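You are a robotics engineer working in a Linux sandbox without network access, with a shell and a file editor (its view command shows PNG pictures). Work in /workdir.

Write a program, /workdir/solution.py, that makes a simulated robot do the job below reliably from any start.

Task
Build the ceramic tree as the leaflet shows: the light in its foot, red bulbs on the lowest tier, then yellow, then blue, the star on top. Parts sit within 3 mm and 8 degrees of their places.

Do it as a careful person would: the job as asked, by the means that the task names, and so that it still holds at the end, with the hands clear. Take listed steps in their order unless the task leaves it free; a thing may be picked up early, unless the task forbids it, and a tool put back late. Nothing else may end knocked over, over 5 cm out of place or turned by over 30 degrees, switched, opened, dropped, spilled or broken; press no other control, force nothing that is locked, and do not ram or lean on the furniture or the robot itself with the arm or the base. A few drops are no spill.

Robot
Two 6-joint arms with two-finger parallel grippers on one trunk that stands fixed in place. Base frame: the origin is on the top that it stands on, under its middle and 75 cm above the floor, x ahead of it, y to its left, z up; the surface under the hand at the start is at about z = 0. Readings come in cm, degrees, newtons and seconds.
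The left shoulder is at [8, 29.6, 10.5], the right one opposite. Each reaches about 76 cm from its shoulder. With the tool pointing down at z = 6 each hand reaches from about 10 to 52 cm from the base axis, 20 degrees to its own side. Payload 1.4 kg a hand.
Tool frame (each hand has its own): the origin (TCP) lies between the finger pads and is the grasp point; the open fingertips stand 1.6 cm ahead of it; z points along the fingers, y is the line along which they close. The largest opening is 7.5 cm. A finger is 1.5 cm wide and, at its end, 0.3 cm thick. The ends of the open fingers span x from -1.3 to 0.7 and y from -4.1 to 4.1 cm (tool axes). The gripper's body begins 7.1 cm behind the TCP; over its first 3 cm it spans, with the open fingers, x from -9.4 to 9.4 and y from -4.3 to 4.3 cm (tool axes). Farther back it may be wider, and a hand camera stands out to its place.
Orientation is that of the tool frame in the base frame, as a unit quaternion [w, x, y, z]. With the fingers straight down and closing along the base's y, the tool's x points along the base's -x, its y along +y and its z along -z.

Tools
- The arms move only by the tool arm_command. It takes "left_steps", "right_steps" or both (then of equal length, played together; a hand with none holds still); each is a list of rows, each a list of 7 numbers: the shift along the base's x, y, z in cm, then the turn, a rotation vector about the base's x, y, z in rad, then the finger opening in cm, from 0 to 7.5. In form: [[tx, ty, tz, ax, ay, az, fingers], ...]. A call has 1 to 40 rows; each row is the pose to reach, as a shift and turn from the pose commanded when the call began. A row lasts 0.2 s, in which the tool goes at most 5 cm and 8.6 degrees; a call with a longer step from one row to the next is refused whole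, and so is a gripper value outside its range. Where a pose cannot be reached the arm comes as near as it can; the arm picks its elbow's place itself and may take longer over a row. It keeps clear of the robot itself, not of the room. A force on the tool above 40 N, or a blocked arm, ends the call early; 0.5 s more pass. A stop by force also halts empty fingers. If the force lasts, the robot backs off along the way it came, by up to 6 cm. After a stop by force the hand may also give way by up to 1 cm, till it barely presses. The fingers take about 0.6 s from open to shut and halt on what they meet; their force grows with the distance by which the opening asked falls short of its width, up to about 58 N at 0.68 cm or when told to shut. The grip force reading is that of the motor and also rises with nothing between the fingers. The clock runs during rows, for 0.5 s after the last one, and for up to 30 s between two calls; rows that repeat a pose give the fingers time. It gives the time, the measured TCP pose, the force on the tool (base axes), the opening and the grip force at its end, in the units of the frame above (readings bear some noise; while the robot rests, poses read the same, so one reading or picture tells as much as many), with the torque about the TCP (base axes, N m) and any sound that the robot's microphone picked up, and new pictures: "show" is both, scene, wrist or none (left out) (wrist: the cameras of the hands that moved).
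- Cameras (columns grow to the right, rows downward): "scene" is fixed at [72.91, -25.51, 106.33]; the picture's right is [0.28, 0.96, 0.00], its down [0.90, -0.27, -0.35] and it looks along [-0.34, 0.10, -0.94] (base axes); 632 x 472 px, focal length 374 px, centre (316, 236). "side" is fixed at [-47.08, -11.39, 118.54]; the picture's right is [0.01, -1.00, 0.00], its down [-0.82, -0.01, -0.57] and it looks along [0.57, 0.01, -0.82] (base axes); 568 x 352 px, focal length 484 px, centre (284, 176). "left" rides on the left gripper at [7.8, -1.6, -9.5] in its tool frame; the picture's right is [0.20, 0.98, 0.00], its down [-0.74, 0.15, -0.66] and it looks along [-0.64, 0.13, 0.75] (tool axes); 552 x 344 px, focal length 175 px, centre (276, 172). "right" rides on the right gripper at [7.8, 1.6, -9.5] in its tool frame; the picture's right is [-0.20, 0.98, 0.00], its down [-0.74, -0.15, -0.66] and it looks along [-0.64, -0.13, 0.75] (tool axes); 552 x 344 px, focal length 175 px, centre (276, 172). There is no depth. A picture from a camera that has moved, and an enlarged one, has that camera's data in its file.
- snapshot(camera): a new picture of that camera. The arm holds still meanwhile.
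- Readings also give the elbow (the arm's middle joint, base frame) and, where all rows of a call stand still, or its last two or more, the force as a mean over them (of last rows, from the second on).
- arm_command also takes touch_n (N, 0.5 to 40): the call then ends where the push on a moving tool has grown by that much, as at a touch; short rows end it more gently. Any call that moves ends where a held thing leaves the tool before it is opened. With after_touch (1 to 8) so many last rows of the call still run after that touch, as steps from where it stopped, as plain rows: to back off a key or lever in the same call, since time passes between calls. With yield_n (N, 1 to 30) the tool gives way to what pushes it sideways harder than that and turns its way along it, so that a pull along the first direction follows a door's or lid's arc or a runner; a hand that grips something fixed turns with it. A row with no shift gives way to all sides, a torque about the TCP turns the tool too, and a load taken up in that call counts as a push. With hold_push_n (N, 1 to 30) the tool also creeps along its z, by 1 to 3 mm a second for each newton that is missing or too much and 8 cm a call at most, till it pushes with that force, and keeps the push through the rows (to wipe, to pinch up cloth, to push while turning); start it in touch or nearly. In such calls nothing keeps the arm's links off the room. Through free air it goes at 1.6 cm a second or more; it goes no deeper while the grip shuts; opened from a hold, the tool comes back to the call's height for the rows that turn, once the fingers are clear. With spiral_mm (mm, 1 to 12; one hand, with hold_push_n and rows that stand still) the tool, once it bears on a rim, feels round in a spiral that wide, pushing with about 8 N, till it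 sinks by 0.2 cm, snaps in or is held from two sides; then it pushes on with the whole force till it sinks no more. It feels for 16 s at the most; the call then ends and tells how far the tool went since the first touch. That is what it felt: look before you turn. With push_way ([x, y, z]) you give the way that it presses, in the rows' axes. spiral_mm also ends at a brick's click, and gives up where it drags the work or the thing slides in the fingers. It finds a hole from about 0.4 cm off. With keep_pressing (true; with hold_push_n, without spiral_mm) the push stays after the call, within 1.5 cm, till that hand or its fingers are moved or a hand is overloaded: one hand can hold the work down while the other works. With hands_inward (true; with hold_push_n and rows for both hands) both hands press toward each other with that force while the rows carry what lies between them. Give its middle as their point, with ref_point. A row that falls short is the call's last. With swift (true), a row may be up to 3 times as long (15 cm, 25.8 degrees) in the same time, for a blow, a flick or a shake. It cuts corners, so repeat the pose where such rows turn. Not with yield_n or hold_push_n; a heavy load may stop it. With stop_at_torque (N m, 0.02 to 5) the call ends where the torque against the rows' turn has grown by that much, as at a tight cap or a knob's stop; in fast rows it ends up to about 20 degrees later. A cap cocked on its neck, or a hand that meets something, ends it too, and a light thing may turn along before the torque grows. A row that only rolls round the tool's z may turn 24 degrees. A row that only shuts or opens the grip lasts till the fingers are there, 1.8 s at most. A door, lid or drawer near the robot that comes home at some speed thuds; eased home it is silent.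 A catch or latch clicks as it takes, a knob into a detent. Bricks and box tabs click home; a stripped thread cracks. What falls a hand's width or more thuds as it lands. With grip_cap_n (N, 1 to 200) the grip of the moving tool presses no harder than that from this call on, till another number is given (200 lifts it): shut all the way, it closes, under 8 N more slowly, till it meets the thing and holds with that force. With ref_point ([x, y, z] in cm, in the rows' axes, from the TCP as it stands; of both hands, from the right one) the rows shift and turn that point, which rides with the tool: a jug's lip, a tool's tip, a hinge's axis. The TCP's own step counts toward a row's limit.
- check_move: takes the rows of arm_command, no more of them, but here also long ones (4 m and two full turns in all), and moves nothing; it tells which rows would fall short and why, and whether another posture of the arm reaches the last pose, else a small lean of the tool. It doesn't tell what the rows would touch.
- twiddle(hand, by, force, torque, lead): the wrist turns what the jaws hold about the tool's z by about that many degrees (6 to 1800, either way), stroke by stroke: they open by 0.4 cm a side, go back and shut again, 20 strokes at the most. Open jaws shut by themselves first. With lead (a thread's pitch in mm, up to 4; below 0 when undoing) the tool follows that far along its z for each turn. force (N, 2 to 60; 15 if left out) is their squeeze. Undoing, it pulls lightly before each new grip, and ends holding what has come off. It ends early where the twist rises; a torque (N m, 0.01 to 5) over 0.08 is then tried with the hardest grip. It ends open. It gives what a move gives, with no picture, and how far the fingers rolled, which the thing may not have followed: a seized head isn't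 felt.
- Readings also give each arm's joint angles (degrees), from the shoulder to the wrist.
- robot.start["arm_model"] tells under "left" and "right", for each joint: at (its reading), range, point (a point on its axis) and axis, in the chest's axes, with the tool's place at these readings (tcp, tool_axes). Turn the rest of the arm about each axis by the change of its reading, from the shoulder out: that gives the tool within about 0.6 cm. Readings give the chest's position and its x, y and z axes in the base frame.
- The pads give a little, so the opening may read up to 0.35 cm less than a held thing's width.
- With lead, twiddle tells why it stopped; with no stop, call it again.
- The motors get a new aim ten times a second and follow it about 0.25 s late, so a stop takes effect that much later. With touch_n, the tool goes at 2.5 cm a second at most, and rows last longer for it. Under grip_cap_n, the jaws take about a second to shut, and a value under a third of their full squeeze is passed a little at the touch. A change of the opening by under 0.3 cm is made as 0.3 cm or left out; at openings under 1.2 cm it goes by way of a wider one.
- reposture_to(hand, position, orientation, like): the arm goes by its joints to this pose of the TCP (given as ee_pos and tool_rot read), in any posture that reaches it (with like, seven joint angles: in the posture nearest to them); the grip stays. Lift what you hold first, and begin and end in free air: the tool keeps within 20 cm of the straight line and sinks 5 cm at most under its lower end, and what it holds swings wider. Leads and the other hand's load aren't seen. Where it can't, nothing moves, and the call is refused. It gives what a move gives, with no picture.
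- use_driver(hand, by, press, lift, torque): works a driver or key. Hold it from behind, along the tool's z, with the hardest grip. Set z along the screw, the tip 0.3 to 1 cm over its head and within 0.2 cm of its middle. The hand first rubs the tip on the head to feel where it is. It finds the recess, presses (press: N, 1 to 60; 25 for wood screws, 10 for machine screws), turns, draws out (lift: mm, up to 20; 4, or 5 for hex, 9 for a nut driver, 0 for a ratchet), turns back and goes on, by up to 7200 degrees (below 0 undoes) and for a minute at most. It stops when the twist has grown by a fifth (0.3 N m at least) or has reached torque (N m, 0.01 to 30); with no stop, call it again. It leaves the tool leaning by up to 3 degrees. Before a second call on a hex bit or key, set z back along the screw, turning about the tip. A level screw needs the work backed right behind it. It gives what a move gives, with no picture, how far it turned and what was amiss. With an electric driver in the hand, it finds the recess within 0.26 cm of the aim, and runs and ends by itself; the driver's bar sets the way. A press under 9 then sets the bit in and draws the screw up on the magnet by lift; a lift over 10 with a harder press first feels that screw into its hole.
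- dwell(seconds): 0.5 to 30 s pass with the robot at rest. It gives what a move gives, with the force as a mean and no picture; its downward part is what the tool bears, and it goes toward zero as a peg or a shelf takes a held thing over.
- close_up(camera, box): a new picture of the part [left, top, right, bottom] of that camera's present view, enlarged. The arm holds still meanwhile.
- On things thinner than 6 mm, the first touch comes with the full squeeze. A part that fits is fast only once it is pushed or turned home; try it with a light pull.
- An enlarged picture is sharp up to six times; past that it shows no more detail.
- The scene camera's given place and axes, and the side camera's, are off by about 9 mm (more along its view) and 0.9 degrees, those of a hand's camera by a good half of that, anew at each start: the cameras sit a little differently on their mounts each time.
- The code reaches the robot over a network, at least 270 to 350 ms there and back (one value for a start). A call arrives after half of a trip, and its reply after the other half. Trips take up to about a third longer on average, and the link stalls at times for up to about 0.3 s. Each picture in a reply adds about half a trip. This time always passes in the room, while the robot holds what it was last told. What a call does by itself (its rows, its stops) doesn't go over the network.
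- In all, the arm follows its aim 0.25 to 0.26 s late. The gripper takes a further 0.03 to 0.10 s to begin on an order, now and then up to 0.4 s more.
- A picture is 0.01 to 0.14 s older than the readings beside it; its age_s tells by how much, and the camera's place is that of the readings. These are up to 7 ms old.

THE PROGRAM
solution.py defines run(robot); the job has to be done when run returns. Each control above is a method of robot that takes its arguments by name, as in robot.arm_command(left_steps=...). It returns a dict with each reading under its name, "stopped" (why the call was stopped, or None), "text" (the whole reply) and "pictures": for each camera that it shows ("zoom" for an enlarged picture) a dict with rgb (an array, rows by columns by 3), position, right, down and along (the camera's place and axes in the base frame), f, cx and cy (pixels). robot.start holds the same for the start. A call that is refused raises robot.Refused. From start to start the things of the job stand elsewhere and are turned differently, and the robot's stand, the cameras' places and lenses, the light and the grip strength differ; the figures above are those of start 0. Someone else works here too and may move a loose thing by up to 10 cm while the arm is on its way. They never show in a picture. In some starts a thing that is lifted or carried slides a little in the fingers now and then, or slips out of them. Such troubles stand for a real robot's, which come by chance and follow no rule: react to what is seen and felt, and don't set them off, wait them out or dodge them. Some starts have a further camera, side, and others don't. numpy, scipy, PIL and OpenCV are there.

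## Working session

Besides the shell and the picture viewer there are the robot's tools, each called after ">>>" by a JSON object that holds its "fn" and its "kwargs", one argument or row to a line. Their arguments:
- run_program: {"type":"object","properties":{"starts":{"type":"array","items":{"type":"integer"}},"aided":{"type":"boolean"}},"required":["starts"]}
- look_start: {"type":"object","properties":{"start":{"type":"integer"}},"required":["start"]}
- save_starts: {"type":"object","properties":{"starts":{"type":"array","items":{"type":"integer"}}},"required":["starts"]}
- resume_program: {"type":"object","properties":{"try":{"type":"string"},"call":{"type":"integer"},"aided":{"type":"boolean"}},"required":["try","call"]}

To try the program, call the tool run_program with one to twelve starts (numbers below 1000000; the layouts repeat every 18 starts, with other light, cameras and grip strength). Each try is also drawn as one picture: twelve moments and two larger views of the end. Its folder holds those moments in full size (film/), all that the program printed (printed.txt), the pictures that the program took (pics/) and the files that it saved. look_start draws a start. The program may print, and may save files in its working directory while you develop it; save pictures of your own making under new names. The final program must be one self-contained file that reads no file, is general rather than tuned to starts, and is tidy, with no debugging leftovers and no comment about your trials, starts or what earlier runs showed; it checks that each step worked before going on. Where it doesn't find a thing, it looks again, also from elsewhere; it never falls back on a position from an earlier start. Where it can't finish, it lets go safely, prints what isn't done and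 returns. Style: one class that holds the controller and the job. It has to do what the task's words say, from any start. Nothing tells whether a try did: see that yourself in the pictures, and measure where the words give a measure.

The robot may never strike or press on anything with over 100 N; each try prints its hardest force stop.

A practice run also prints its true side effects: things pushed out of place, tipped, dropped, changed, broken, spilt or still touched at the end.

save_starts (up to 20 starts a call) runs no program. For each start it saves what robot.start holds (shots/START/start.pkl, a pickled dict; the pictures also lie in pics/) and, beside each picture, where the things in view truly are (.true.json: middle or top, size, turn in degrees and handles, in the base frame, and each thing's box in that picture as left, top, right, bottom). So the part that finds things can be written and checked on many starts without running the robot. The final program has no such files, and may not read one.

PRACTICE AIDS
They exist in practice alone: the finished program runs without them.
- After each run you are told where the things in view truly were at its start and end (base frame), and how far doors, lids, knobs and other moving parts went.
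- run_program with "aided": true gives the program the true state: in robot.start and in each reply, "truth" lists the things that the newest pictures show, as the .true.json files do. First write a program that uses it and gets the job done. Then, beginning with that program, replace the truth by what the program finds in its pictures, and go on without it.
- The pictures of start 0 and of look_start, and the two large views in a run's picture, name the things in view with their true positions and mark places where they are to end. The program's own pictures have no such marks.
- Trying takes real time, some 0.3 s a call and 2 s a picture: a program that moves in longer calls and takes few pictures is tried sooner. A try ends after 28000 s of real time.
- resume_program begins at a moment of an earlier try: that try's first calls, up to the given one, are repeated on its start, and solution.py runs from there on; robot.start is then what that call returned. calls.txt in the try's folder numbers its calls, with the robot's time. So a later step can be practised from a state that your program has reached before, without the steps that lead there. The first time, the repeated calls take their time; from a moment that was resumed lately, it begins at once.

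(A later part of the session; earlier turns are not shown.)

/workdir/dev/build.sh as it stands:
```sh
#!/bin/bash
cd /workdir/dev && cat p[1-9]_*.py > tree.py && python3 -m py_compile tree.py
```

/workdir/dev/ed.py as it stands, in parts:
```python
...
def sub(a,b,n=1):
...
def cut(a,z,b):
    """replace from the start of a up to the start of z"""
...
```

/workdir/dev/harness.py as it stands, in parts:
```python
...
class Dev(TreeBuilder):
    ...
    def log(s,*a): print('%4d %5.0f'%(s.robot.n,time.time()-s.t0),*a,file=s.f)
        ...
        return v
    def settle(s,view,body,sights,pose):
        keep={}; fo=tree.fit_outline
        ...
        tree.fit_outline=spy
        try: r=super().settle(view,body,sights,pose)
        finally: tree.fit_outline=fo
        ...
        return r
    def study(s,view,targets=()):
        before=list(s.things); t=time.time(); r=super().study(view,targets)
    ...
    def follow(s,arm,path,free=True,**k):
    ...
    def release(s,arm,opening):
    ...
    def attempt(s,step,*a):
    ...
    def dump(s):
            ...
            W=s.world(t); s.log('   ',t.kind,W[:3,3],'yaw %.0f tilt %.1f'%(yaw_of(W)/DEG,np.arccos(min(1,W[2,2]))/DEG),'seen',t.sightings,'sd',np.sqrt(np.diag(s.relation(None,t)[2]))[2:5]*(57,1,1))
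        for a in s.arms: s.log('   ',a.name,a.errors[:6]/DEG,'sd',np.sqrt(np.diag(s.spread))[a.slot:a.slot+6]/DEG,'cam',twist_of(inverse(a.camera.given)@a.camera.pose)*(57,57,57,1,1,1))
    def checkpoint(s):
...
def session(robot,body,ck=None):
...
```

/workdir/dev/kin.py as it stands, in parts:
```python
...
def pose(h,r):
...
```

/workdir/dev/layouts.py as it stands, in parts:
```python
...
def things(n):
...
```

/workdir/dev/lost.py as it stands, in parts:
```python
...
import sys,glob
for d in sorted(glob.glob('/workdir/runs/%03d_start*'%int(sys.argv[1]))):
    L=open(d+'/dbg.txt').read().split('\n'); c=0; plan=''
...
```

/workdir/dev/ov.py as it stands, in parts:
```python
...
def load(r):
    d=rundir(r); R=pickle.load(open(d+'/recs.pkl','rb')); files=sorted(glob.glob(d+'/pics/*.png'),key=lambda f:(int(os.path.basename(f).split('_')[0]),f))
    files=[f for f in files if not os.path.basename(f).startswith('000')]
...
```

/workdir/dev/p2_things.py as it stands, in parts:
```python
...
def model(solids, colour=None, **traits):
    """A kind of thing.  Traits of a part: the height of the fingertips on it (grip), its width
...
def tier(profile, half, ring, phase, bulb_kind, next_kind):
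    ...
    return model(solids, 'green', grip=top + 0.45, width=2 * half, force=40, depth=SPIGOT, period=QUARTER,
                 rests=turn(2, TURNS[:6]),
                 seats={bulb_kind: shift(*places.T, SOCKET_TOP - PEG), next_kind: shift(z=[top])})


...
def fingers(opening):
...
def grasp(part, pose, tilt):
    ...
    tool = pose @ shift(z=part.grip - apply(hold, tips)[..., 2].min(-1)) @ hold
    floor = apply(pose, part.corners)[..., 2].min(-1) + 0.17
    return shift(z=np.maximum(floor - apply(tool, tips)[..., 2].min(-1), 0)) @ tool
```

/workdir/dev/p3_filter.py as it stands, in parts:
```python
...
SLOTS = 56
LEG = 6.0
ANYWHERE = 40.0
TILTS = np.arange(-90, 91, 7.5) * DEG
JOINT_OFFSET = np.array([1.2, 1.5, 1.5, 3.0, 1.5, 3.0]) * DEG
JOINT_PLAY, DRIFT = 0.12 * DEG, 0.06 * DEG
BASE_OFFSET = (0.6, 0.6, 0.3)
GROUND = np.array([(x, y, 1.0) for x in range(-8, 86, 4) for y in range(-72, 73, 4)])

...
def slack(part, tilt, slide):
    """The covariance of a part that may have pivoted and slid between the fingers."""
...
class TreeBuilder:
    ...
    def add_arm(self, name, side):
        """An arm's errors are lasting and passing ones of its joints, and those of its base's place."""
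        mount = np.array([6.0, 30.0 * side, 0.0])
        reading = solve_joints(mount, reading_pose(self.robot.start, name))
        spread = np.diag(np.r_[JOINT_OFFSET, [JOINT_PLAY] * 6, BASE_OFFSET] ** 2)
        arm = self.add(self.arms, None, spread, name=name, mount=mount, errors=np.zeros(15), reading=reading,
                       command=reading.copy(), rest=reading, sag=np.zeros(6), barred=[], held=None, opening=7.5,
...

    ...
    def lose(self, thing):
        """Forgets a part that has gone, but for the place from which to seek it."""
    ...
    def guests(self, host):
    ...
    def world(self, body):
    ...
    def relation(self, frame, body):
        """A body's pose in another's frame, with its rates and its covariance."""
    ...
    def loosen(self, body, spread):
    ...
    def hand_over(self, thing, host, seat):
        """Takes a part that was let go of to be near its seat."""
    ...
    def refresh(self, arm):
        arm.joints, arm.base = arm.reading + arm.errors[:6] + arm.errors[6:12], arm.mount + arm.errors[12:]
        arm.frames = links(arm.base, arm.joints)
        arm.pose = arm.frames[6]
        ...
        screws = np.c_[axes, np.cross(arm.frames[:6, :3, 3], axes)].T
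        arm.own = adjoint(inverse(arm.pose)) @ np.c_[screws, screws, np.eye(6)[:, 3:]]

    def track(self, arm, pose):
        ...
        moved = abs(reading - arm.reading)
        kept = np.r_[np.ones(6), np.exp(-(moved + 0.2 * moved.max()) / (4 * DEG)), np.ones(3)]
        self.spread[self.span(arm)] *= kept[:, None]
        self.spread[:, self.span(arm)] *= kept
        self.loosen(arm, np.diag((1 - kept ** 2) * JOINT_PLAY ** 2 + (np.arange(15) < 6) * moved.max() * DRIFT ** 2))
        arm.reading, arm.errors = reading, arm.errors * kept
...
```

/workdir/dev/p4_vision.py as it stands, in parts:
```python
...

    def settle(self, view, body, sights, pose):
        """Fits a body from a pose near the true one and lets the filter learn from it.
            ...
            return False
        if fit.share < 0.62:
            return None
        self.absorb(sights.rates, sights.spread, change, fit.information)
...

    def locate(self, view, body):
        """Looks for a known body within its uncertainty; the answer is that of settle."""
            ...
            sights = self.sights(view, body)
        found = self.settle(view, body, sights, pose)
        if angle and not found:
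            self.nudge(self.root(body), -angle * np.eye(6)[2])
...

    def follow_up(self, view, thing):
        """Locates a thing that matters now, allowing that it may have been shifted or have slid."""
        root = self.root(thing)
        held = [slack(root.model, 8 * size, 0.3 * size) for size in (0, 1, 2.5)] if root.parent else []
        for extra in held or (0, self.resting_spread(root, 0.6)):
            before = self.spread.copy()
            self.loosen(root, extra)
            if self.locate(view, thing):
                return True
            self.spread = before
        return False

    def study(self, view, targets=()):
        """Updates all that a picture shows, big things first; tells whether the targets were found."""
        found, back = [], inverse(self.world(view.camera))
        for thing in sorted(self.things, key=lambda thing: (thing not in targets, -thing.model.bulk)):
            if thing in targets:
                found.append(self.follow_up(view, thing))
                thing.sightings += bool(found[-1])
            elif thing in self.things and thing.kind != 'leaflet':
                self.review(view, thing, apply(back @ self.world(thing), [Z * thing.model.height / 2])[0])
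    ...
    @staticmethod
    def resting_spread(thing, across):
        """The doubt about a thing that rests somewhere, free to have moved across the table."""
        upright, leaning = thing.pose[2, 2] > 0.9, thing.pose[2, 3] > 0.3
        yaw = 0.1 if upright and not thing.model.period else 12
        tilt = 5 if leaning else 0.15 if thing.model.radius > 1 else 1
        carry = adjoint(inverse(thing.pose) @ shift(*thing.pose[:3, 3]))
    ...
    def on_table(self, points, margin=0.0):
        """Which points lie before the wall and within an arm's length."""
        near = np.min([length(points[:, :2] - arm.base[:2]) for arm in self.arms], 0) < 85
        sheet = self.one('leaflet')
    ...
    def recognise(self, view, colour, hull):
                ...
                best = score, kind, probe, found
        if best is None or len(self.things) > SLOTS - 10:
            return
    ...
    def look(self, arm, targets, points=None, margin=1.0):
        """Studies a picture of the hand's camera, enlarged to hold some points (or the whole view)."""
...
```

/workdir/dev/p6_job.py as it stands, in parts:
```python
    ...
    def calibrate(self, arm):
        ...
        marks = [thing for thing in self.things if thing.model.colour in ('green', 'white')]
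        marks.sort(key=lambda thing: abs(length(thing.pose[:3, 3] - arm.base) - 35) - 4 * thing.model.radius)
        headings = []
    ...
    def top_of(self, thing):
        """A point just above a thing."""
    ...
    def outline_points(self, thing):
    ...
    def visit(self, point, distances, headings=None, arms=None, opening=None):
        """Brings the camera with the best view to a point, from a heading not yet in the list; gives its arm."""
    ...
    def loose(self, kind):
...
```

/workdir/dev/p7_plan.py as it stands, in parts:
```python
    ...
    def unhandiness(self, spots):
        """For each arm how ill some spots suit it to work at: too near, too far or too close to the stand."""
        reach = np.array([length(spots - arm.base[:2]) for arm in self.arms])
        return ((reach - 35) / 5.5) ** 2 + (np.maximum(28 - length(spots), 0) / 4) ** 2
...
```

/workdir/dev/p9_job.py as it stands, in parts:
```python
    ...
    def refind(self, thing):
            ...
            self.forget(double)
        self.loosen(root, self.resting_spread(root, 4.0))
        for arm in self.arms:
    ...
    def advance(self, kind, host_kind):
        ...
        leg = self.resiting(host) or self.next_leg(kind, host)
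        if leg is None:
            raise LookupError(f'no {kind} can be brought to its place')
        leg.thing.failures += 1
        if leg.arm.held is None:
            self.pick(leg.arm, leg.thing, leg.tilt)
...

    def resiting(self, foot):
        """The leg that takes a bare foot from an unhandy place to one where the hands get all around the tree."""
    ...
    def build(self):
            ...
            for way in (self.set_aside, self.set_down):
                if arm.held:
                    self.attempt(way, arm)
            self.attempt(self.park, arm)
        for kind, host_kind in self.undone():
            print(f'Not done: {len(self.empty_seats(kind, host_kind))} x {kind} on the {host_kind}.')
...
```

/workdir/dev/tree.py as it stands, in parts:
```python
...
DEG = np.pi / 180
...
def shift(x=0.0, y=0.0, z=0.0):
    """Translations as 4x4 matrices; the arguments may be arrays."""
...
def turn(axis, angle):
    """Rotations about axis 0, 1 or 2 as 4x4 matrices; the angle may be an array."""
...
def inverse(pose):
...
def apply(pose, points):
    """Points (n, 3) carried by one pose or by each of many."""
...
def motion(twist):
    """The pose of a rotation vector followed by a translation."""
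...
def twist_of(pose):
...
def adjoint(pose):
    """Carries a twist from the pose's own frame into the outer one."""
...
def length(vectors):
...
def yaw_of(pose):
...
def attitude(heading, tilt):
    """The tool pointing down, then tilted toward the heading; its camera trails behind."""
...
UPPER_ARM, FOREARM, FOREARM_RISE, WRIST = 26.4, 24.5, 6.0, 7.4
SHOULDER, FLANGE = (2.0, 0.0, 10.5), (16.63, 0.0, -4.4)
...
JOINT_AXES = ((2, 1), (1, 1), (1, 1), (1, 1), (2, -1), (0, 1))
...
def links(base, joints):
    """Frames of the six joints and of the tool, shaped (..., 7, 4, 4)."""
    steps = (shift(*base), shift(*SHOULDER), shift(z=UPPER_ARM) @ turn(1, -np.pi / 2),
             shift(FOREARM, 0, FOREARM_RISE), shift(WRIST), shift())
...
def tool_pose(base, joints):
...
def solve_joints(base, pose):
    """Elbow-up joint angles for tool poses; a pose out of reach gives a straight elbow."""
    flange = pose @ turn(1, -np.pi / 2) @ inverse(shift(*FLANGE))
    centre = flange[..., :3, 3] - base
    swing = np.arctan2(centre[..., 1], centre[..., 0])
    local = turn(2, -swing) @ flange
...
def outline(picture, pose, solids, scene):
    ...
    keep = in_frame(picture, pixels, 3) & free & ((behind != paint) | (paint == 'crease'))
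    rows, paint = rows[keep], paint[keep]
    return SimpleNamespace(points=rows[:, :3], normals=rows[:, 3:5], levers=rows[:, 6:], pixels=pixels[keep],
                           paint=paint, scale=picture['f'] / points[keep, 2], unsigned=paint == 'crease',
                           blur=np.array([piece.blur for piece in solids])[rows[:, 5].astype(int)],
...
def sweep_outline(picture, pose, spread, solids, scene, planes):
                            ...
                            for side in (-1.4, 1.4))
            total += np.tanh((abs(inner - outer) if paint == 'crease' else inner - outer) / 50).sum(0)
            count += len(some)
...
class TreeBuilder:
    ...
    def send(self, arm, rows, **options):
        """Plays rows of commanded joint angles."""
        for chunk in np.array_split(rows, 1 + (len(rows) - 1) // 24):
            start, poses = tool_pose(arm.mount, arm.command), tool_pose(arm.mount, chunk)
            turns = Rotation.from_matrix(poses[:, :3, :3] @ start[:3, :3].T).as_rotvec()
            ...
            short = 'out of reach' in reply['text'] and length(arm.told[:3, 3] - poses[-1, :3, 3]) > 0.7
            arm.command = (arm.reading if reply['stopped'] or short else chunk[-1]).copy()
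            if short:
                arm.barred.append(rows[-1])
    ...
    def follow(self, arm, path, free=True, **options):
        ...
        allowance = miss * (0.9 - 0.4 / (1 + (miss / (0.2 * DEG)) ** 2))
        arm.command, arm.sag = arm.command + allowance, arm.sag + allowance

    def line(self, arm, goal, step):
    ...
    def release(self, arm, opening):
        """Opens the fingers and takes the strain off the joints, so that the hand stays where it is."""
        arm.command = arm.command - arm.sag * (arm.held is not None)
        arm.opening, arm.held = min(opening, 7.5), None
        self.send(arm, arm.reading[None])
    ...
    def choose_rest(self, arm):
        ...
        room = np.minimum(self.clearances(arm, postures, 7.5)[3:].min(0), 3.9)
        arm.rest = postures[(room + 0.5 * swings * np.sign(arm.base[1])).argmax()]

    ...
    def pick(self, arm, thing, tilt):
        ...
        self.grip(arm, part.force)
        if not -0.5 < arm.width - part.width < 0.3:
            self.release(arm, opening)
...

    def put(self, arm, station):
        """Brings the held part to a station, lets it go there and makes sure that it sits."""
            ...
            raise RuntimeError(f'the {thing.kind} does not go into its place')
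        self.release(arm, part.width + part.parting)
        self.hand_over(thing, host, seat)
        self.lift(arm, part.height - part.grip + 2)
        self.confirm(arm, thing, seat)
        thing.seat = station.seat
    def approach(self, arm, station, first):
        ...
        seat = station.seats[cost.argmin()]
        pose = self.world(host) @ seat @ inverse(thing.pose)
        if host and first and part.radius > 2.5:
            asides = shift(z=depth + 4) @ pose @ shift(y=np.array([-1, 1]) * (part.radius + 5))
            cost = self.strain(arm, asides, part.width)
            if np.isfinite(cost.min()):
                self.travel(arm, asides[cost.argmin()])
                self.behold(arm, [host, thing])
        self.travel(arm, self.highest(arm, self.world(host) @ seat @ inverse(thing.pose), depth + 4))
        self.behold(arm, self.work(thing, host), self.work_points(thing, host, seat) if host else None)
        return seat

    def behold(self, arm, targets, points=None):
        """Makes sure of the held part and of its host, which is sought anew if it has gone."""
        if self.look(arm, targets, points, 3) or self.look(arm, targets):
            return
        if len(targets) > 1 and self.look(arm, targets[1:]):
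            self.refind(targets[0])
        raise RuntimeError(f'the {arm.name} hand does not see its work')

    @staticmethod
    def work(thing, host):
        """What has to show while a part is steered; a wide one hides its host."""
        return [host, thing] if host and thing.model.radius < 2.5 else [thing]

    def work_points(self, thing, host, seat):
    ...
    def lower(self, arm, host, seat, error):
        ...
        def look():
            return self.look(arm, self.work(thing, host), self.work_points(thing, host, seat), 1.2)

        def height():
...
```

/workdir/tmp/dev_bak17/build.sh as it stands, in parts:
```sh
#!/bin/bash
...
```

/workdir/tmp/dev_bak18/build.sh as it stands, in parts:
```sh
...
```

View /workdir/tmp/m.png

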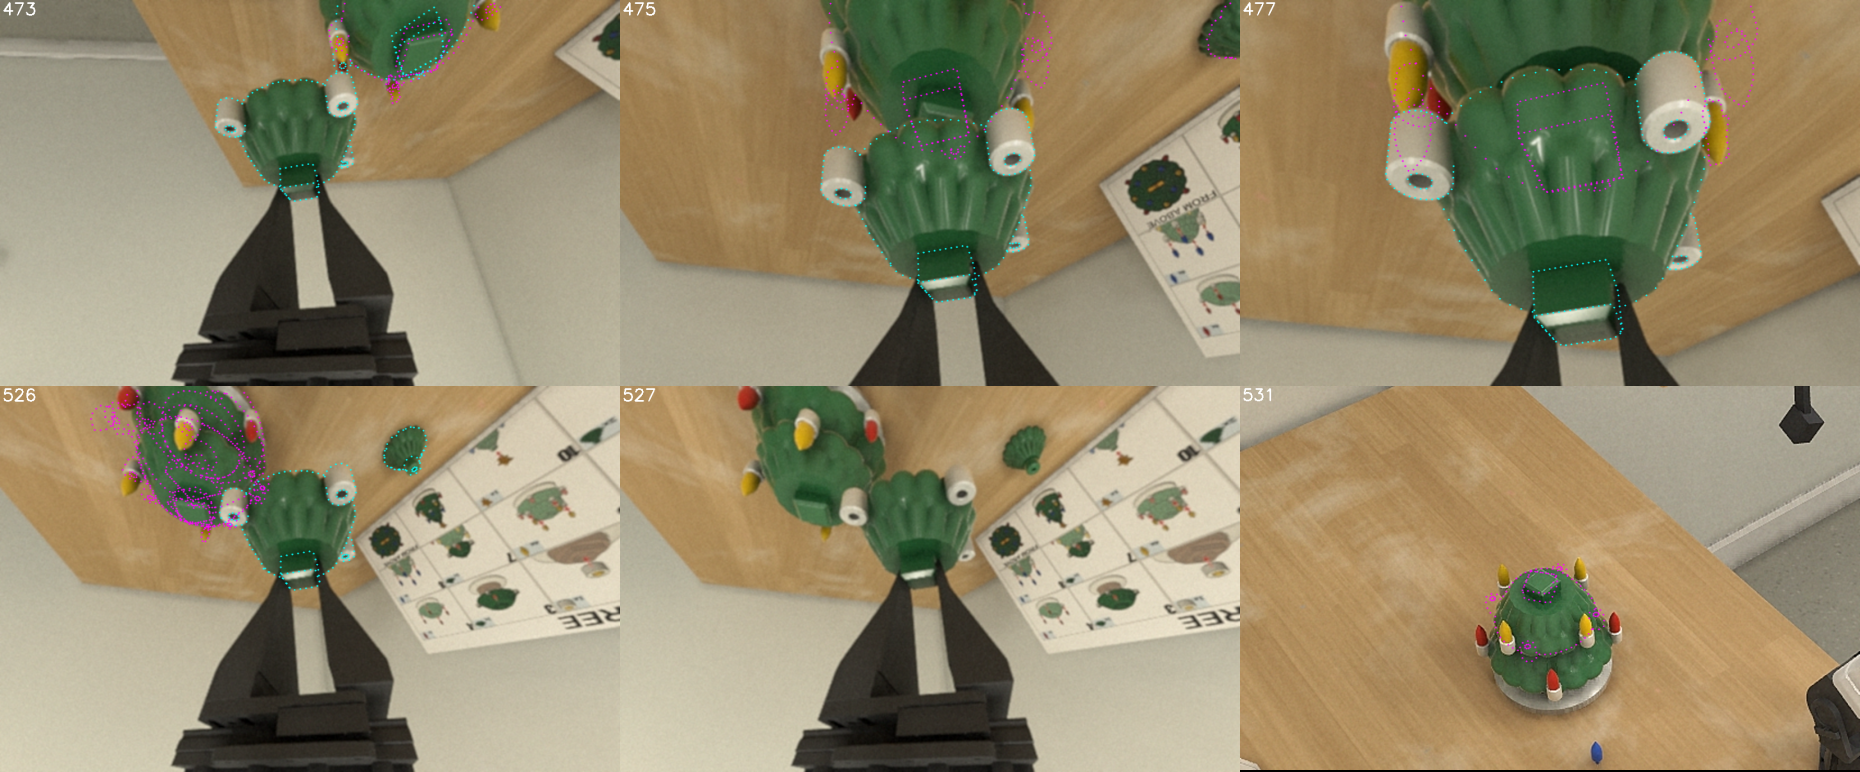

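```bash
cd /workdir && grep "small" runs/019_start38/dbg.txt | head -14 | cut -c1-190; python3 - <<'E'
import sys; sys.path[:0]=['/workdir/dev','/workdir']
import ov
from tree import *
np.set_printoptions(precision=2,suppress=True,linewidth=200)
R=ov.load('19:38')
for n in (300,400,441,447,449,451,454,456,458,463,467,470,473,475):
    n=min(R,key=lambda k:abs(k-n)); r=R[n]; e=r['arms'][1][1]
    out=''
    for f in r['fits']:
        if f[0]=='small tier':
            ch=twist_of(inverse(f[8])@f[2]); out=' ch %s %s'%((ch[:3]/DEG).round(1),(r['eye'][:3,:3]@f[8][:3,:3]@ch[3:]).round(2)); break
    print(n,(e[:6]/DEG).round(1),e[12:].round(2),[p[:3,3].round(2) for k,p in r['state'] if k in('small tier','foot')],out)
E
```

```text
  34    84 SEARCH ['small tier', 'yellow bulb']
  94   239 MISHAP explore LookupError no small tier is to be seen
 193   481   pic right f174 red:0.93/1 !medium:0.17/1 tip:0.79/1 yellow:0.75/1 board:0.86/11 !small:0.29/1 0.2s -medium[ 56.3 -29.3  -0. ]
 222   544   pic right f174 red:0.93/3 !large:0.39/4 foot:0.74/6 star:0.90/3 red:0.88/0 yellow:0.93/5 board:0.95/1 !small:0.52/0 0.3s
 393   947 SEARCH small tier
 447  1079   pic right f174 star:1.00/3 small:0.68/3 0.1s +small[ 6.1 10.3  0. ]
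 447  1080 PLAN small tier [ 6.1 10.3  0. ] right tilt 30 cost 3.4 -> medium tier 0 [ 40.  -39.9  12.4] 0.0s
 449  1083   pic right f174 small:0.88/26 0.0s
 451  1086   pic right f412 !small:0.62/25 !small:0.61/16 0.2s
 452  1088 PLAN small tier [6.1 9.8 0. ] right tilt 30 cost 4.5 -> medium tier 0 [ 40.  -39.9  12.4] 0.0s
 454  1090   pic right f174 small:0.81/16 0.0s
 456  1093   pic right f394 small:0.66/17 0.1s
 458  1096   pic right f405 small:0.68/21 0.1s
 460  1099   pic right f400 !small:0.57/9 !small:0.61/9 0.2s
300 [-0.2 -0.2  0.4 -0.6  0.4 -1.9] [ 0.26 -0.11 -0.06] [array([ 39.95, -39.98,  -0.03])] 
400 [-0.3 -0.   0.5 -0.8  0.3 -1.9] [ 0.25 -0.04  0.11] [array([ 39.96, -39.98,  -0.03])] 
441 [-0.5  0.   0.4 -0.7  0.1 -2. ] [ 0.25 -0.06  0.1 ] [array([ 39.96, -39.98,  -0.03])] 
447 [-0.6 -0.   0.5 -0.7  0.1 -2. ] [ 0.25 -0.06  0.1 ] [array([ 39.96, -39.98,  -0.03])]  ch [  1.   -0.6 -19.2] [ 0.13 -0.55  0.27]
449 [-0.6  0.   0.6 -0.7  0.1 -1.9] [ 0.26 -0.06  0.1 ] [array([ 39.96, -39.98,  -0.03]), array([ 6.05, 10.35,  0.  ])]  ch [-0.  -2.3  0.7] [ 0.25 -0.86  0.8 ]
451 [-0.6  0.3  0.6 -0.8  0.3 -2.1] [ 0.26 -0.05  0.11] [array([ 39.96, -39.98,  -0.03]), array([6.11, 9.82, 0.01])]  ch [-0.2 -0.9 -0.3] [ 0.31 -0.33  0.55]
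454 [-0.6  0.3  0.6 -0.8  0.3 -2.1] [ 0.26 -0.05  0.11] [array([ 39.96, -39.98,  -0.03]), array([6.11, 9.82, 0.01])]  ch [-0.1 -1.9  0.3] [ 0.04 -0.29  0.63]
456 [-0.6  0.5  0.7 -0.8  0.3 -2.1] [ 0.25 -0.06  0.11] [array([ 39.96, -39.98,  -0.03]), array([6.11, 9.68, 0.02])]  ch [-0.1 -0.9 -0.2] [ 0.18 -0.23  0.42]
458 [-0.5  0.7  0.7 -0.8  0.4 -2.2] [ 0.25 -0.06  0.11] [array([ 39.96, -39.98,  -0.03]), array([6.19, 9.46, 0.02])]  ch [ 0.4 -1.4 -0.1] [ 0.26 -0.11  0.19]
463 [-0.4  0.8  0.7 -0.8  0.6 -2.1] [ 0.24 -0.05  0.12] [array([ 39.96, -39.98,  -0.03]), array([6.26, 9.39, 0.03])]  ch [ 0.2 -1.3  0.2] [-0.11 -0.01  0.25]
467 [-0.4  0.9  0.8 -0.8  0.7 -2.2] [ 0.24 -0.05  0.12] [array([ 39.96, -39.98,  -0.03]), array([6.25, 9.33, 0.03])]  ch [ 0.3 -1.  -0. ] [ 0.08 -0.02  0.13]
470 [-0.3  0.9  0.8 -0.8  0.8 -2.1] [ 0.24 -0.05  0.12] [array([ 39.96, -39.98,  -0.03]), array([6.28, 9.13, 5.38])]  ch [ 0.  -1.2 -0.1] [0.05 0.01 0.09]
473 [-0.3  0.9  0.8 -0.8  0.8 -2.1] [ 0.24 -0.05  0.12] [array([ 39.96, -39.98,  -0.03]), array([ 34.52, -48.65,  18.28])]  ch [ 0.1 -0.2 -0. ] [-0.04  0.03  0.04]
475 [-0.3  0.9  0.7 -0.9  0.8 -2.1] [ 0.24 -0.05  0.12] [array([ 38.93, -40.27,  -0.03]), array([ 39.27, -40.23,  18.15])]  ch [0.2 0.  0.2] [-0.07  0.03  0.04]
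```

```bash
cd /workdir && cat > dev/basefit.py <<'E'
"""fits each arm's error model to the recorded fits of things still at their true first places"""
import sys; sys.path[:0]=['/workdir/dev','/workdir']
import ov,layouts,pickle,glob
from tree import *
from scipy.optimize import least_squares
np.set_printoptions(precision=2,suppress=True,linewidth=200)
key=lambda nm:'foot' if 'foot' in nm else 'light' if 'light' in nm else nm.replace(' tree','').replace(' peg','').replace('tree ','')
def FK(base,q):
    steps=(base,shift(*SHOULDER),shift(z=UPPER_ARM)@turn(1,-np.pi/2),shift(FOREARM,0,FOREARM_RISE),shift(WRIST),shift()); f=np.eye(4)
    for k,(s,(a,g)) in enumerate(zip(steps,JOINT_AXES)): f=f@s@turn(a,g*q[...,k])
    return f@shift(*FLANGE)@turn(1,np.pi/2)
for d in sorted(glob.glob('runs/%03d_start*'%int(sys.argv[1]))):
    n=int(d.split('start')[1]); R=pickle.load(open(d+'/recs.pkl','rb')); T=[(key(t['name']),np.array(t['centre'][:2])) for t in layouts.things(n%18) if t['tilt']<2]
    D=pickle.load(open(sorted(glob.glob(d+'/ck_*'))[0],'rb'))
    for ai,(nm,sd) in enumerate((('left',1),('right',-1))):
        Q,M,P,W=[],[],[],[]; given=D['arms'][ai].camera.given
        for r in R:
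            if r['cam']!=nm: continue
            for f in r['fits']:
                if not f[3] or f[9] is not None or f[0] in('hand','board','star','leaflet'): continue
                w=r['eye']@f[2]; c=[p for k,p in T if k==f[0] and length(p-w[:2,3])<2]
                if not c or w[2,2]<.99 or f[2][2,3]>45: continue
                dist=length(f[2][:3,3]); ray=f[2][:3,3]@f[2][:3,:3]/dist; N=spread_of(.7,60,.12,.12); N[3:,3:]+=(.008*dist)**2*np.outer(ray,ray)
                I=f[7]@np.linalg.inv(np.eye(6)+N@f[7]); v,V=np.linalg.eigh((I+I.T)/2)
                Q.append(r['arms'][ai][0]); M.append(f[2]); P.append(shift(*c[0])@turn(2,yaw_of(w))); W.append((V*np.sqrt(np.maximum(v,0))).T)
        if len(Q)<60: continue
        Q,M,P,W=map(np.array,(Q,M,P,W))
        def res(x,mode):
            base=shift(6+x[6],30*sd+x[7],x[8])@motion(np.r_[x[15:17]*(mode&1),0,0,0,0])
            F=FK(base,Q); lev=length(F[:,:2,3]-base[:2,3])-35; q=Q+x[:6]
            if mode&2: q=q+np.outer(lev/20,[0,x[17],x[18],0,0,0])
            E=inverse(M)@inverse(FK(base,q)@given@motion(x[9:15]))@P
            e=np.c_[Rotation.from_matrix(E[:,:3,:3]).as_rotvec(),E[:,:3,3]]
            return np.r_[np.einsum('nab,nb->na',W,e).ravel(),x/np.r_[[3*DEG]*6,.6,.6,.6,[.5*DEG]*3,.5,.5,.8,[1*DEG]*4]]
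        out=[least_squares(res,np.zeros(19),args=(m,),loss='soft_l1',x_scale=np.r_[[DEG]*6,1,1,1,[DEG]*3,1,1,1,[DEG]*4]) for m in (0,1,3)]
        print(n,nm[0],len(Q),'J1 %.0f..%.0f'%(Q[:,0].min()/DEG,Q[:,0].max()/DEG),'cost',*['%.2f'%(o.cost/len(Q)) for o in out],'tilt',out[1].x[15:17]/DEG,'base',out[1].x[6:9],'flex',out[2].x[17:]/DEG,flush=True)
E
export OMP_NUM_THREADS=1 OPENBLAS_NUM_THREADS=1; time python3 dev/basefit.py 19
```

```text
36 r 98 J1 -31..71 cost 0.39 0.33 0.31 tilt [ 0.22 -0.68] base [-0.69  0.1   0.01] flex [-0.07  0.23]
37 r 194 J1 -27..89 cost 0.77 0.39 0.34 tilt [ 0.01 -1.  ] base [ 1.32 -0.04 -0.59] flex [0.12 0.1 ]
38 r 160 J1 -29..88 cost 1.45 0.53 0.52 tilt [ 0.09 -1.5 ] base [ 0.17  0.09 -0.14] flex [0.06 0.05]
39 l 99 J1 -77..-44 cost 0.37 0.35 0.33 tilt [-0.07 -0.52] base [ 1.97 -0.23 -0.71] flex [0.07 0.36]
39 r 199 J1 -23..79 cost 0.76 0.49 0.45 tilt [-0.15 -0.83] base [ 1.71  0.04 -0.65] flex [0.27 0.06]
40 r 239 J1 -18..88 cost 0.50 0.34 0.30 tilt [-0.13 -0.66] base [-0.01  0.19 -0.29] flex [ 0.26 -0.01]
43 r 219 J1 -31..81 cost 0.56 0.41 0.38 tilt [ 0.2  -0.89] base [-0.85  0.11 -0.06] flex [0.2  0.05]
44 r 187 J1 -30..76 cost 0.54 0.30 0.29 tilt [ 0.03 -0.87] base [-0.14  0.11 -0.04] flex [0.17 0.01]
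45 r 194 J1 -16..83 cost 0.37 0.29 0.27 tilt [-0.03 -0.46] base [-0.23  0.04 -0.31] flex [0.15 0.03]
46 l 264 J1 -78..42 cost 1.00 0.45 0.43 tilt [ 0.29 -0.99] base [ 1.01 -0.21 -0.29] flex [0.13 0.06]
48 l 99 J1 -88..52 cost 0.66 0.43 0.40 tilt [ 0.06 -0.66] base [ 1.77  0.31 -0.19] flex [-0.   0.2]
48 r 177 J1 -32..78 cost 0.98 0.37 0.31 tilt [-0.08 -1.22] base [ 0.72  0.29 -0.41] flex [0.15 0.08]
49 r 76 J1 -12..68 cost 0.68 0.46 0.45 tilt [-0.37 -0.58] base [ 1.69 -0.64 -0.31] flex [0.01 0.11]
50 r 204 J1 -22..76 cost 0.49 0.39 0.36 tilt [ 0.04 -0.51] base [-0.9  -0.2  -0.19] flex [ 0.24 -0.02]
real	0m7.279s
user	0m7.196s
sys	0m0.056s
```

```bash
cd /workdir/dev && grep -n "\.base\b\|\.mount\b\|BASE_OFFSET\|15" p3_filter.py p4_vision.py p6_job.py p7_plan.py p9_job.py | cut -c1-150 | grep -v "solve_joints\|tool_pose"; python3 - <<'E'
from ed import *
sub("steps = (shift(*base), shift(*SHOULDER),","steps = (base, shift(*SHOULDER),")
sub("""    flange = pose @ turn(1, -np.pi / 2) @ inverse(shift(*FLANGE))
    centre = flange[..., :3, 3] - base
""","""    flange = inverse(base) @ pose @ turn(1, -np.pi / 2) @ inverse(shift(*FLANGE))
    centre = flange[..., :3, 3]
""")
sub("BASE_OFFSET = (0.6, 0.6, 0.3)\n","BASE_LEAN, BASE_OFFSET = turn(1, -0.8 * DEG), (0.3 * DEG, 0.5 * DEG, 0.0, 0.6, 0.6, 0.3)\n")
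sub("and those of its base's place.","and those of its base's pose.")
sub("mount = np.array([6.0, 30.0 * side, 0.0])","mount = shift(6.0, 30.0 * side)")
sub("errors=np.zeros(15)","errors=np.zeros(18)")
sub("""        arm.joints, arm.base = arm.reading + arm.errors[:6] + arm.errors[6:12], arm.mount + arm.errors[12:]
""","""        arm.joints = arm.reading + arm.errors[:6] + arm.errors[6:12]
        arm.base = arm.mount @ BASE_LEAN @ motion(arm.errors[12:])
""")
sub("np.c_[screws, screws, np.eye(6)[:, 3:]]","np.c_[screws, screws, adjoint(arm.base)]")
sub("/ (4 * DEG)), np.ones(3)]","/ (4 * DEG)), np.ones(6)]")
sub("(np.arange(15) < 6)","(np.arange(18) < 6)")
sub("points[:, :2] - arm.base[:2])","points[:, :2] - arm.base[:2, 3])")
sub("np.sign(arm.base[1])","np.sign(arm.base[1, 3])")
sub("thing.pose[:3, 3] - arm.base)","thing.pose[:3, 3] - arm.base[:3, 3])")
sub("length(spots - arm.base[:2])","length(spots - arm.base[:2, 3])")
sub("len(self.things) > SLOTS - 10","len(self.things) > SLOTS - 14")
# sag in Cartesian terms
sub("""        arm.command, arm.sag = arm.command + allowance, arm.sag + allowance
""","""        before, after = tool_pose(arm.mount, np.array([arm.command, arm.command + allowance]))
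        arm.command = arm.command + allowance
        arm.sag = arm.sag + np.r_[twist_of(inverse(before) @ after)[:3], after[:3, 3] - before[:3, 3]]
""")
sub("""        arm.command = arm.command - arm.sag * (arm.held is not None)
""","""        if arm.held:
            told = shift(*-arm.sag[3:]) @ tool_pose(arm.mount, arm.command) @ motion(-arm.sag * (1, 1, 1, 0, 0, 0))
            arm.command = solve_joints(arm.mount, told)
""")
sub('''        """Plays rows of commanded joint angles."""
''','''        """Plays rows of commanded joint angles."""
        rows = np.vstack([spaced(arm.mount, np.array([arm.command, rows[0]]), 3.6, 6.5 * DEG)[1:-1], rows])
''')
sub("""            arm.command = (arm.reading if reply['stopped'] or short else chunk[-1]).copy()
""","""            arm.command = chunk[-1]
            if short or reply['stopped']:
                arm.command, arm.sag = arm.reading, np.zeros(6)
""")
sub("""        self.release(arm, part.width + part.parting)
        self.hand_over(thing, host, seat)
""","""        self.hand_over(thing, host, seat)
        self.release(arm, part.width + part.parting)
""")
sub("if not -0.5 < arm.width - part.width < 0.3:","if not -0.5 < arm.width - part.width < 0.2 + 0.1 * part.width:")
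sub("floor = apply(pose, part.corners)[..., 2].min(-1) + 0.17","floor = np.maximum(apply(pose, part.corners)[..., 2].min(-1), 0) + 0.25")
# edges
sub("""    rows, paint = rows[keep], paint[keep]
""","""    unsigned = (paint == 'crease') | ((paint == 'white') & np.equal(behind, None))
    rows, paint = rows[keep], paint[keep]
""")
sub("unsigned=paint == 'crease',","unsigned=unsigned[keep],")
sub("total += np.tanh((abs(inner - outer) if paint == 'crease' else inner - outer) / 50).sum(0)",
    "total += np.tanh(np.where(edge.unsigned[some, None], abs(inner - outer), inner - outer) / 50).sum(0)")
sub("    def settle(self, view, body, sights, pose):","    def settle(self, view, body, sights, pose, enough=0.62):")
sub("        if fit.share < 0.62:\n","        if fit.share < enough:\n")
sub("    def locate(self, view, body):","    def locate(self, view, body, enough=0.62):")
sub("found = self.settle(view, body, sights, pose)\n","found = self.settle(view, body, sights, pose, enough)\n")
cut("    def follow_up(self","    def study(",'''    def follow_up(self, view, thing):
        """Locates a thing that matters now, allowing that it may have been shifted or have slid.

        A tier's wavy outline meets fewer edges; that is let pass where the tier is as expected.
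        """
        root = self.root(thing)
        if root.parent:
            looser = [slack(root.model, 8 * size, 0.3 * size) for size in (1, 2.5)]
        else:
            looser = [self.resting_spread(root, 0.6, 2 if self.guests(root) else 12)]
        lenient = [(0, 0.45)] if thing.model.colour == 'green' else []
        for extra, enough in [(0, 0.62), *((extra, 0.62) for extra in looser), *lenient]:
            before = self.spread.copy()
            self.loosen(root, extra)
            if self.locate(view, thing, enough):
                return True
            self.spread = before
        return False

''')
sub("def resting_spread(thing, across):","def resting_spread(thing, across, yaw=12):")
sub("        yaw = 0.1 if upright and not thing.model.period else 12\n","        yaw = 0.1 if upright and not thing.model.period else yaw\n")
sub("self.loosen(root, self.resting_spread(root, 4.0))","self.loosen(root, self.resting_spread(root, 4.0, 30))")
# aside
cut("        pose = self.world(host) @ seat @ inverse(thing.pose)\n        if host and first","    def behold(",'''        if host and first and part.radius > 2.5:
            self.look_past(arm, host, shift(z=depth + 4) @ self.world(host) @ seat @ inverse(thing.pose))
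        self.travel(arm, self.highest(arm, self.world(host) @ seat @ inverse(thing.pose), depth + 4))
        if host:
            self.behold(arm, self.work(thing, host), self.work_points(thing, host, seat))
        return seat

    def look_past(self, arm, host, pose):
        """Sees the host from a place beside a pose over it, where the wide part in the hand doesn't hide it."""
        camera, part = arm.camera, arm.held.model
        offsets = np.concatenate([turn(2, TURNS[::2])[:, :3, 0] * (part.radius + room) for room in (2, 5, 9)])
        dips = np.array([0, 20])[:, None] * DEG
        poses = shift(*offsets.T) @ pose @ turn(1, dips)
        marks = apply(inverse(poses @ camera.pose), self.outline_points(host)[::5])
        hand = [(self.relation(camera, body)[0], body.solids) for body in (arm, arm.held)]
        free = cast(np.zeros(3), marks.reshape(-1, 3), hand)[0].reshape(marks.shape[:-1]) > length(marks)
        shown = free & in_frame(camera.picture, project(camera.picture, marks), 15)
        cost = self.strain(arm, poses, part.width) + 0.3 * length(offsets) + 8 * dips - 20 * shown.mean(-1)
        if np.isfinite(cost.min()):
            self.travel(arm, poses.reshape(-1, 4, 4)[cost.argmin()])
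            self.behold(arm, [host, arm.held], self.outline_points(host), [host])

''')
sub('''    def behold(self, arm, targets, points=None):''','''    def behold(self, arm, targets, points):''')
sub("self.behold(arm, [host, arm.held], self.outline_points(host), [host])","self.behold(arm, [host, arm.held], np.vstack([self.outline_points(host), self.outline_points(arm.held)]))")
sub("""            return self.look(arm, self.work(thing, host), self.work_points(thing, host, seat), 1.2)
""","""            return self.look(arm, self.work(thing, host), self.work_points(thing, host, seat), 1.2) or host is None
""")
sub('''        if leg is None:
            raise LookupError(f'no {kind} can be brought to its place')
''','''        if leg is None:
            self.look_anew(kind)
            raise LookupError(f'no {kind} can be brought to its place')
''')
sub('''    def resiting(self, foot):''','''    def look_anew(self, kind):
        """Forgets the loose parts of a kind and looks at their places from close by, in case they were misread."""
        for thing in [thing for thing in self.loose(kind) if thing.parent not in self.arms]:
            point = self.top_of(thing)
            arm = self.visit(point, (20, 26, 34))
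            self.lose(thing)
            if arm:
                self.look(arm, [], [point], 3 + 2 * thing.model.radius)

    def resiting(self, foot):''')
E
cd ..; sed -i 's/def settle(s,view,body,sights,pose):/def settle(s,view,body,sights,pose,*a):/; s/r=super().settle(view,body,sights,pose)/r=super().settle(view,body,sights,pose,*a)/' dev/harness.py; sed -i "s/'cam',twist_of/'base',a.errors[12:]*(57,57,57,1,1,1),'cam',twist_of/" dev/harness.py; bash dev/stub.sh; cat dev/rexp.sh; cat dev/rexp.py | head -40
```

```text
p3_filter.py:11:BASE_OFFSET = (0.6, 0.6, 0.3)
p3_filter.py:82:        spread = np.diag(np.r_[JOINT_OFFSET, [JOINT_PLAY] * 6, BASE_OFFSET] ** 2)
p3_filter.py:83:        arm = self.add(self.arms, None, spread, name=name, mount=mount, errors=np.zeros(15), reading=reading,
p3_filter.py:175:        self.rehome(thing, host, seat, np.zeros((6, 6)), spread_of(3, 3 if thing.model.period else 0.1, 0.15, 0.3))
p3_filter.py:192:        arm.joints, arm.base = arm.reading + arm.errors[:6] + arm.errors[6:12], arm.mount + arm.errors[12:]
p3_filter.py:193:        arm.frames = links(arm.base, arm.joints)
p3_filter.py:206:        self.loosen(arm, np.diag((1 - kept ** 2) * JOINT_PLAY ** 2 + (np.arange(15) < 6) * moved.max() * DRIFT ** 2))
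p4_vision.py:47:        sharp = view.picture['f'] / distance > 15
p4_vision.py:142:        tilt = 5 if leaning else 0.15 if thing.model.radius > 1 else 1
p4_vision.py:148:        near = np.min([length(points[:, :2] - arm.base[:2]) for arm in self.arms], 0) < 85
p4_vision.py:163:                if (rays[:, 2] > -0.15 * length(rays)).any():
p4_vision.py:192:        return [guess for guess in guesses[:6] if guess[0] > max(0.5, guesses[0][0] - 0.15)]
p4_vision.py:238:        rivals = (length(poses[:, :3, 3] - best[:3, 3]) > 6) | (abs(wrap(yaw_of(poses) - yaw_of(best))) > 15 * DEG)
p6_job.py:25:        marks.sort(key=lambda thing: abs(length(thing.pose[:3, 3] - arm.base) - 35) - 4 * thing.model.radius)
p7_plan.py:45:        reach = np.array([length(spots - arm.base[:2]) for arm in self.arms])
cd /workdir; python3 dev/rexp.py 17 0 1 2 3 4 > tmp/a.txt & python3 dev/rexp.py 17 5 6 8 9 13 > tmp/b.txt; wait; cat tmp/a.txt tmp/b.txt | sed 's/array//g' | awk '/^[0-9]/{printf "\n%s:",$1; k=0; next} /^   scene/{if(k++==0) printf " | %s",$0; next} /^   (left|right)/{printf " | %s",$0}' | tr -s ' '; echo
"""rexp.py RUN start... : replays recorded explorations against the truth"""
import sys; sys.path[:0]=['/workdir/dev','/workdir']
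from harness import *
import ov,layouts
NAME={'tree foot':'foot','battery light':'light','large tree tier':'large tier','medium tree tier':'medium tier','small tree tier':'small tier','tree tip':'tip','gold star':'star'}
def truth(n): return [(NAME.get(t['name'],t['name'].replace(' peg','')),np.array(t['centre'])) for t in layouts.things(n%18)]
def score(D,T,tag):
    out=''
    for t in D.things:
        if t.kind in('foot','large tier','medium tier','small tier'):
            c=[p for k,p in T if k==t.kind]
            if not c: continue
            W,_,S=D.relation(None,t); e=W[:2,3]-c[0][:2]; S=(W[:3,:3]@S[3:,3:]@W[:3,:3].T)[:2,:2]
            out+=' %s(%.1f %.1f|%.1f)'%(t.kind[0],*e,np.sqrt(e@np.linalg.solve(S,e)))
    print('  ',tag,len(D.things),out)
def replay(run,n,last=40,verbose=0):
    R=ov.load('%s:%d'%(run,n)); start=pickle.load(open('/workdir/shots/%d/start.pkl'%n,'rb')); T=truth(n)
    D=Dev(SimpleNamespace(start=start,Refused=Exception)); D.f=open('/workdir/tmp/rexp_%d.txt'%n,'w',buffering=1)
    print(n,[(c.name,c.pose[:3,3].round(0)) for c in D.cameras if c.parent is None])
    for c in D.cameras:
        if c.parent is None and D.one('leaflet') is None: D.find_leaflet(SimpleNamespace(camera=c,picture=c.picture,planes={}))
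    prev=None
    for k in sorted(R):
        rec=R[k]; D.robot.n=k
        if k>last: break
        cam=[c for c in D.cameras if c.name==rec['cam']][0]
        if prev is not None and prev is not cam:
            score(D,T,prev.name)
            if prev.parent is None and cam.parent and hasattr(D,'unsettle') and k<22: D.unsettle()
        prev=cam
        for a,(rd,_,wd) in zip(D.arms,rec['arms']): a.width=wd; a.solids=fingers(max(wd,0))+GRIPPER; D.track(a,tool_pose(a.mount,rd))
        v=SimpleNamespace(camera=cam,picture=ov.picture(rec),planes={},fits=[],n=k)
        if cam.parent and v.picture['f']>300: D.locate(v,cam.parent)
        else: D.study(v)
        D.recs.append(dict(rec,fits=v.fits))
    score(D,T,prev.name); print('   right',*[a.errors[12:].round(1) for a in D.arms]); return D
if __name__=='__main__':
    os.chdir('/workdir/tmp')
    for n in sys.argv[2:]: replay(sys.argv[1],int(n))
```

```bash
cd /workdir/dev && python3 - <<'E'
from ed import *
sub('''    def put(self, arm, station):''','''    def haul(self, thing):
        """Drags a tier that stands too far for a grip toward an arm, pressing on its flat top with shut fingers."""
        arm = min(self.arms, key=lambda arm: length(thing.pose[:3, 3] - arm.base[:3, 3]))
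        way = (thing.pose[:3, 3] - arm.base[:3, 3]) * (1, 1, 0)
        way /= length(way)
        attitudes = attitude(np.arctan2(way[1], way[0]), TILTS[TILTS > 0]) @ shift(-FINGER[0, 1], 0, -FINGER[0, 0])

        def touch():
            return shift(*thing.pose[:3, 3] + Z * thing.model.shoulder[1] - way * (thing.model.shoulder[0] - 0.8))

        cost = self.strain(arm, shift(z=0.6) @ touch() @ attitudes, 0.6, rise=3)
        if not np.isfinite(cost.min()):
            raise LookupError(f'the {thing.kind} is out of reach')
        held = attitudes[cost.argmin()]
        self.travel(arm, shift(z=3) @ touch() @ held, 0.6)
        self.look(arm, [thing])
        self.steer(arm, self.slide, lambda: shift(z=1) @ touch() @ held, lambda: self.look(arm, [thing]), 0.25)
        pressed = shift(z=-PRESS) @ touch() @ held
        start = self.line(arm, pressed, 0.6)
        drag = solve_joints(arm.base, shift(*np.outer(-way, np.linspace(0, HAUL, 20))) @ pressed)
        before = arm.pose[:3, 3]
        self.follow(arm, np.vstack([start, drag]), free=False)
        moved = (arm.pose[:3, 3] - before) * (1, 1, 0)
        self.lift(arm, 4)
        self.lose(thing)
        self.look(arm, [])

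    def put(self, arm, station):''')
sub("LEG = 6.0\n","LEG = 6.0\nPRESS, HAUL = 3.0, 10.0\n")
sub("                 rests=turn(2, TURNS[:6]),\n","                 rests=turn(2, TURNS[:6]), shoulder=profile[-1],\n")
E
cd ..; bash dev/build.sh; cat > solution.py <<'F'
import sys; sys.path.insert(0,'/workdir/dev')
from harness import *
def body(D):
    D.attempt(D.explore); D.checkpoint()
    for k in ('large tier','medium tier'):
        t=D.one(k); D.log('GRIPS',k,D.first_grips(t).min(1))
        if not np.isfinite(D.first_grips(t).min()): D.attempt(D.haul,t); D.attempt(D.recover)
    for a in D.arms: D.attempt(D.park,a)
def run(robot): session(robot,body)
F
```

```text
(no output)
```

>>> {"fn": "run_program", "kwargs": {
  "starts": [5,6]
}}

```text
start 5: the program ran to its end; ended at 55 s after 35 calls; force stops 0; side effects: none; picture: runs/020_start5/film.png
truly, at the start (base frame, cm): tree foot middle [58.1, 7.3, 2.8], turned 82.0 degrees; battery light middle [42.7, -18.7, 1.3], turned 138.0 degrees; large tree tier middle [79.3, -15.6, 3.0], turned 14.0 degrees; red peg bulb middle [32.8, -13.8, 1.9], turned -128.0 degrees; red peg bulb middle [21.4, -7.9, 1.9], turned -111.0 degrees; red peg bulb middle [30.2, -9.0, 1.9], turned 7.0 degrees; red peg bulb middle [42.6, 9.6, 1.9], turned 137.0 degrees; medium tree tier middle [80.2, 11.1, 2.8], turned 131.0 degrees; yellow peg bulb middle [32.6, 11.5, 1.9], turned -29.0 degrees; yellow peg bulb middle [49.5, -14.4, 1.9], turned 44.0 degrees; yellow peg bulb middle [53.0, -3.2, 1.9], turned 25.0 degrees; yellow peg bulb middle [47.0, -3.3, 1.9], turned -171.0 degrees; small tree tier middle [24.9, 22.0, 2.6], turned -92.0 degrees; blue peg bulb middle [56.7, 17.7, 1.9], turned -151.0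 degrees; blue peg bulb middle [58.1, -15.0, 1.9], turned -67.0 degrees; blue peg bulb middle [14.1, 4.4, 1.9], turned -134.0 degrees
truly, at the end (base frame, cm): tree foot middle [58.1, 7.3, 2.8], turned 82.0 degrees; battery light middle [42.7, -18.7, 1.3], turned 138.0 degrees; large tree tier middle [79.3, -15.6, 3.0], turned 14.0 degrees; red peg bulb middle [32.8, -13.8, 1.9], turned -128.0 degrees; red peg bulb middle [21.4, -7.9, 1.9], turned -111.0 degrees; red peg bulb middle [30.2, -9.0, 1.9], turned 7.0 degrees; red peg bulb middle [42.6, 9.6, 1.9], turned 137.0 degrees; medium tree tier middle [80.2, 11.1, 2.8], turned 131.0 degrees; yellow peg bulb middle [32.6, 11.5, 1.9], turned -29.0 degrees; yellow peg bulb middle [49.5, -14.4, 1.9], turned 44.0 degrees; yellow peg bulb middle [53.0, -3.2, 1.9], turned 25.0 degrees; yellow peg bulb middle [47.0, -3.3, 1.9], turned -171.0 degrees; small tree tier middle [24.9, 22.0, 2.6], turned -92.0 degrees; blue peg bulb middle [56.7, 17.7, 1.9], turned -151.0 degrees; blue peg bulb middle [58.1, -15.0, 1.9], turned -67.0 degrees; blue peg bulb middle [14.1, 4.4, 1.9], turned -134.0 degrees

start 6: the program ran to its end; ended at 65 s after 38 calls; force stops 0; side effects: none; picture: runs/020_start6/film.png
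truly, at the start (base frame, cm): tree foot middle [53.1, -1.0, 2.8], turned -3.0 degrees; battery light middle [59.9, -12.9, 1.3], turned 119.0 degrees; large tree tier middle [80.0, -9.6, 3.0], turned 14.0 degrees; red peg bulb middle [9.3, -7.4, 1.9], turned 73.0 degrees; red peg bulb middle [31.3, 12.0, 1.9], turned -124.0 degrees; red peg bulb middle [9.8, 15.5, 1.9], turned 26.0 degrees; red peg bulb middle [25.8, 24.5, 1.9], turned -60.0 degrees; medium tree tier middle [69.1, 13.0, 2.8], turned -8.0 degrees; yellow peg bulb middle [31.9, 18.4, 1.9], turned -119.0 degrees; yellow peg bulb middle [65.6, -0.6, 1.9], turned -155.0 degrees; yellow peg bulb middle [29.1, -5.8, 1.9], turned 104.0 degrees; yellow peg bulb middle [16.1, 13.2, 1.9], turned -24.0 degrees; small tree tier middle [28.8, -12.8, 2.6], turned 92.0 degrees; blue peg bulb middle [49.6, -15.5, 1.9], turned -127.0 degrees; blue peg bulb middle [58.2, 8.9, 1.9], turned 84.0 degrees; blue peg bulb middle [26.3, 16.9, 1.9], turned -166.0 degrees
truly, at the end (base frame, cm): tree foot middle [53.1, -1.0, 2.8], turned -3.0 degrees; battery light middle [59.9, -12.9, 1.3], turned 119.0 degrees; large tree tier middle [80.0, -9.6, 3.0], turned 14.0 degrees; red peg bulb middle [9.3, -7.4, 1.9], turned 73.0 degrees; red peg bulb middle [31.3, 12.0, 1.9], turned -124.0 degrees; red peg bulb middle [9.8, 15.5, 1.9], turned 26.0 degrees; red peg bulb middle [25.8, 24.5, 1.9], turned -60.0 degrees; medium tree tier middle [69.1, 13.0, 2.8], turned -8.0 degrees; yellow peg bulb middle [31.9, 18.4, 1.9], turned -119.0 degrees; yellow peg bulb middle [65.6, -0.6, 1.9], turned -155.0 degrees; yellow peg bulb middle [29.1, -5.8, 1.9], turned 104.0 degrees; yellow peg bulb middle [16.1, 13.2, 1.9], turned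 -24.0 degrees; small tree tier middle [28.8, -12.8, 2.6], turned 92.0 degrees; blue peg bulb middle [49.6, -15.5, 1.9], turned -127.0 degrees; blue peg bulb middle [58.2, 8.9, 1.9], turned 84.0 degrees; blue peg bulb middle [26.3, 16.9, 1.9], turned -166.0 degrees
```

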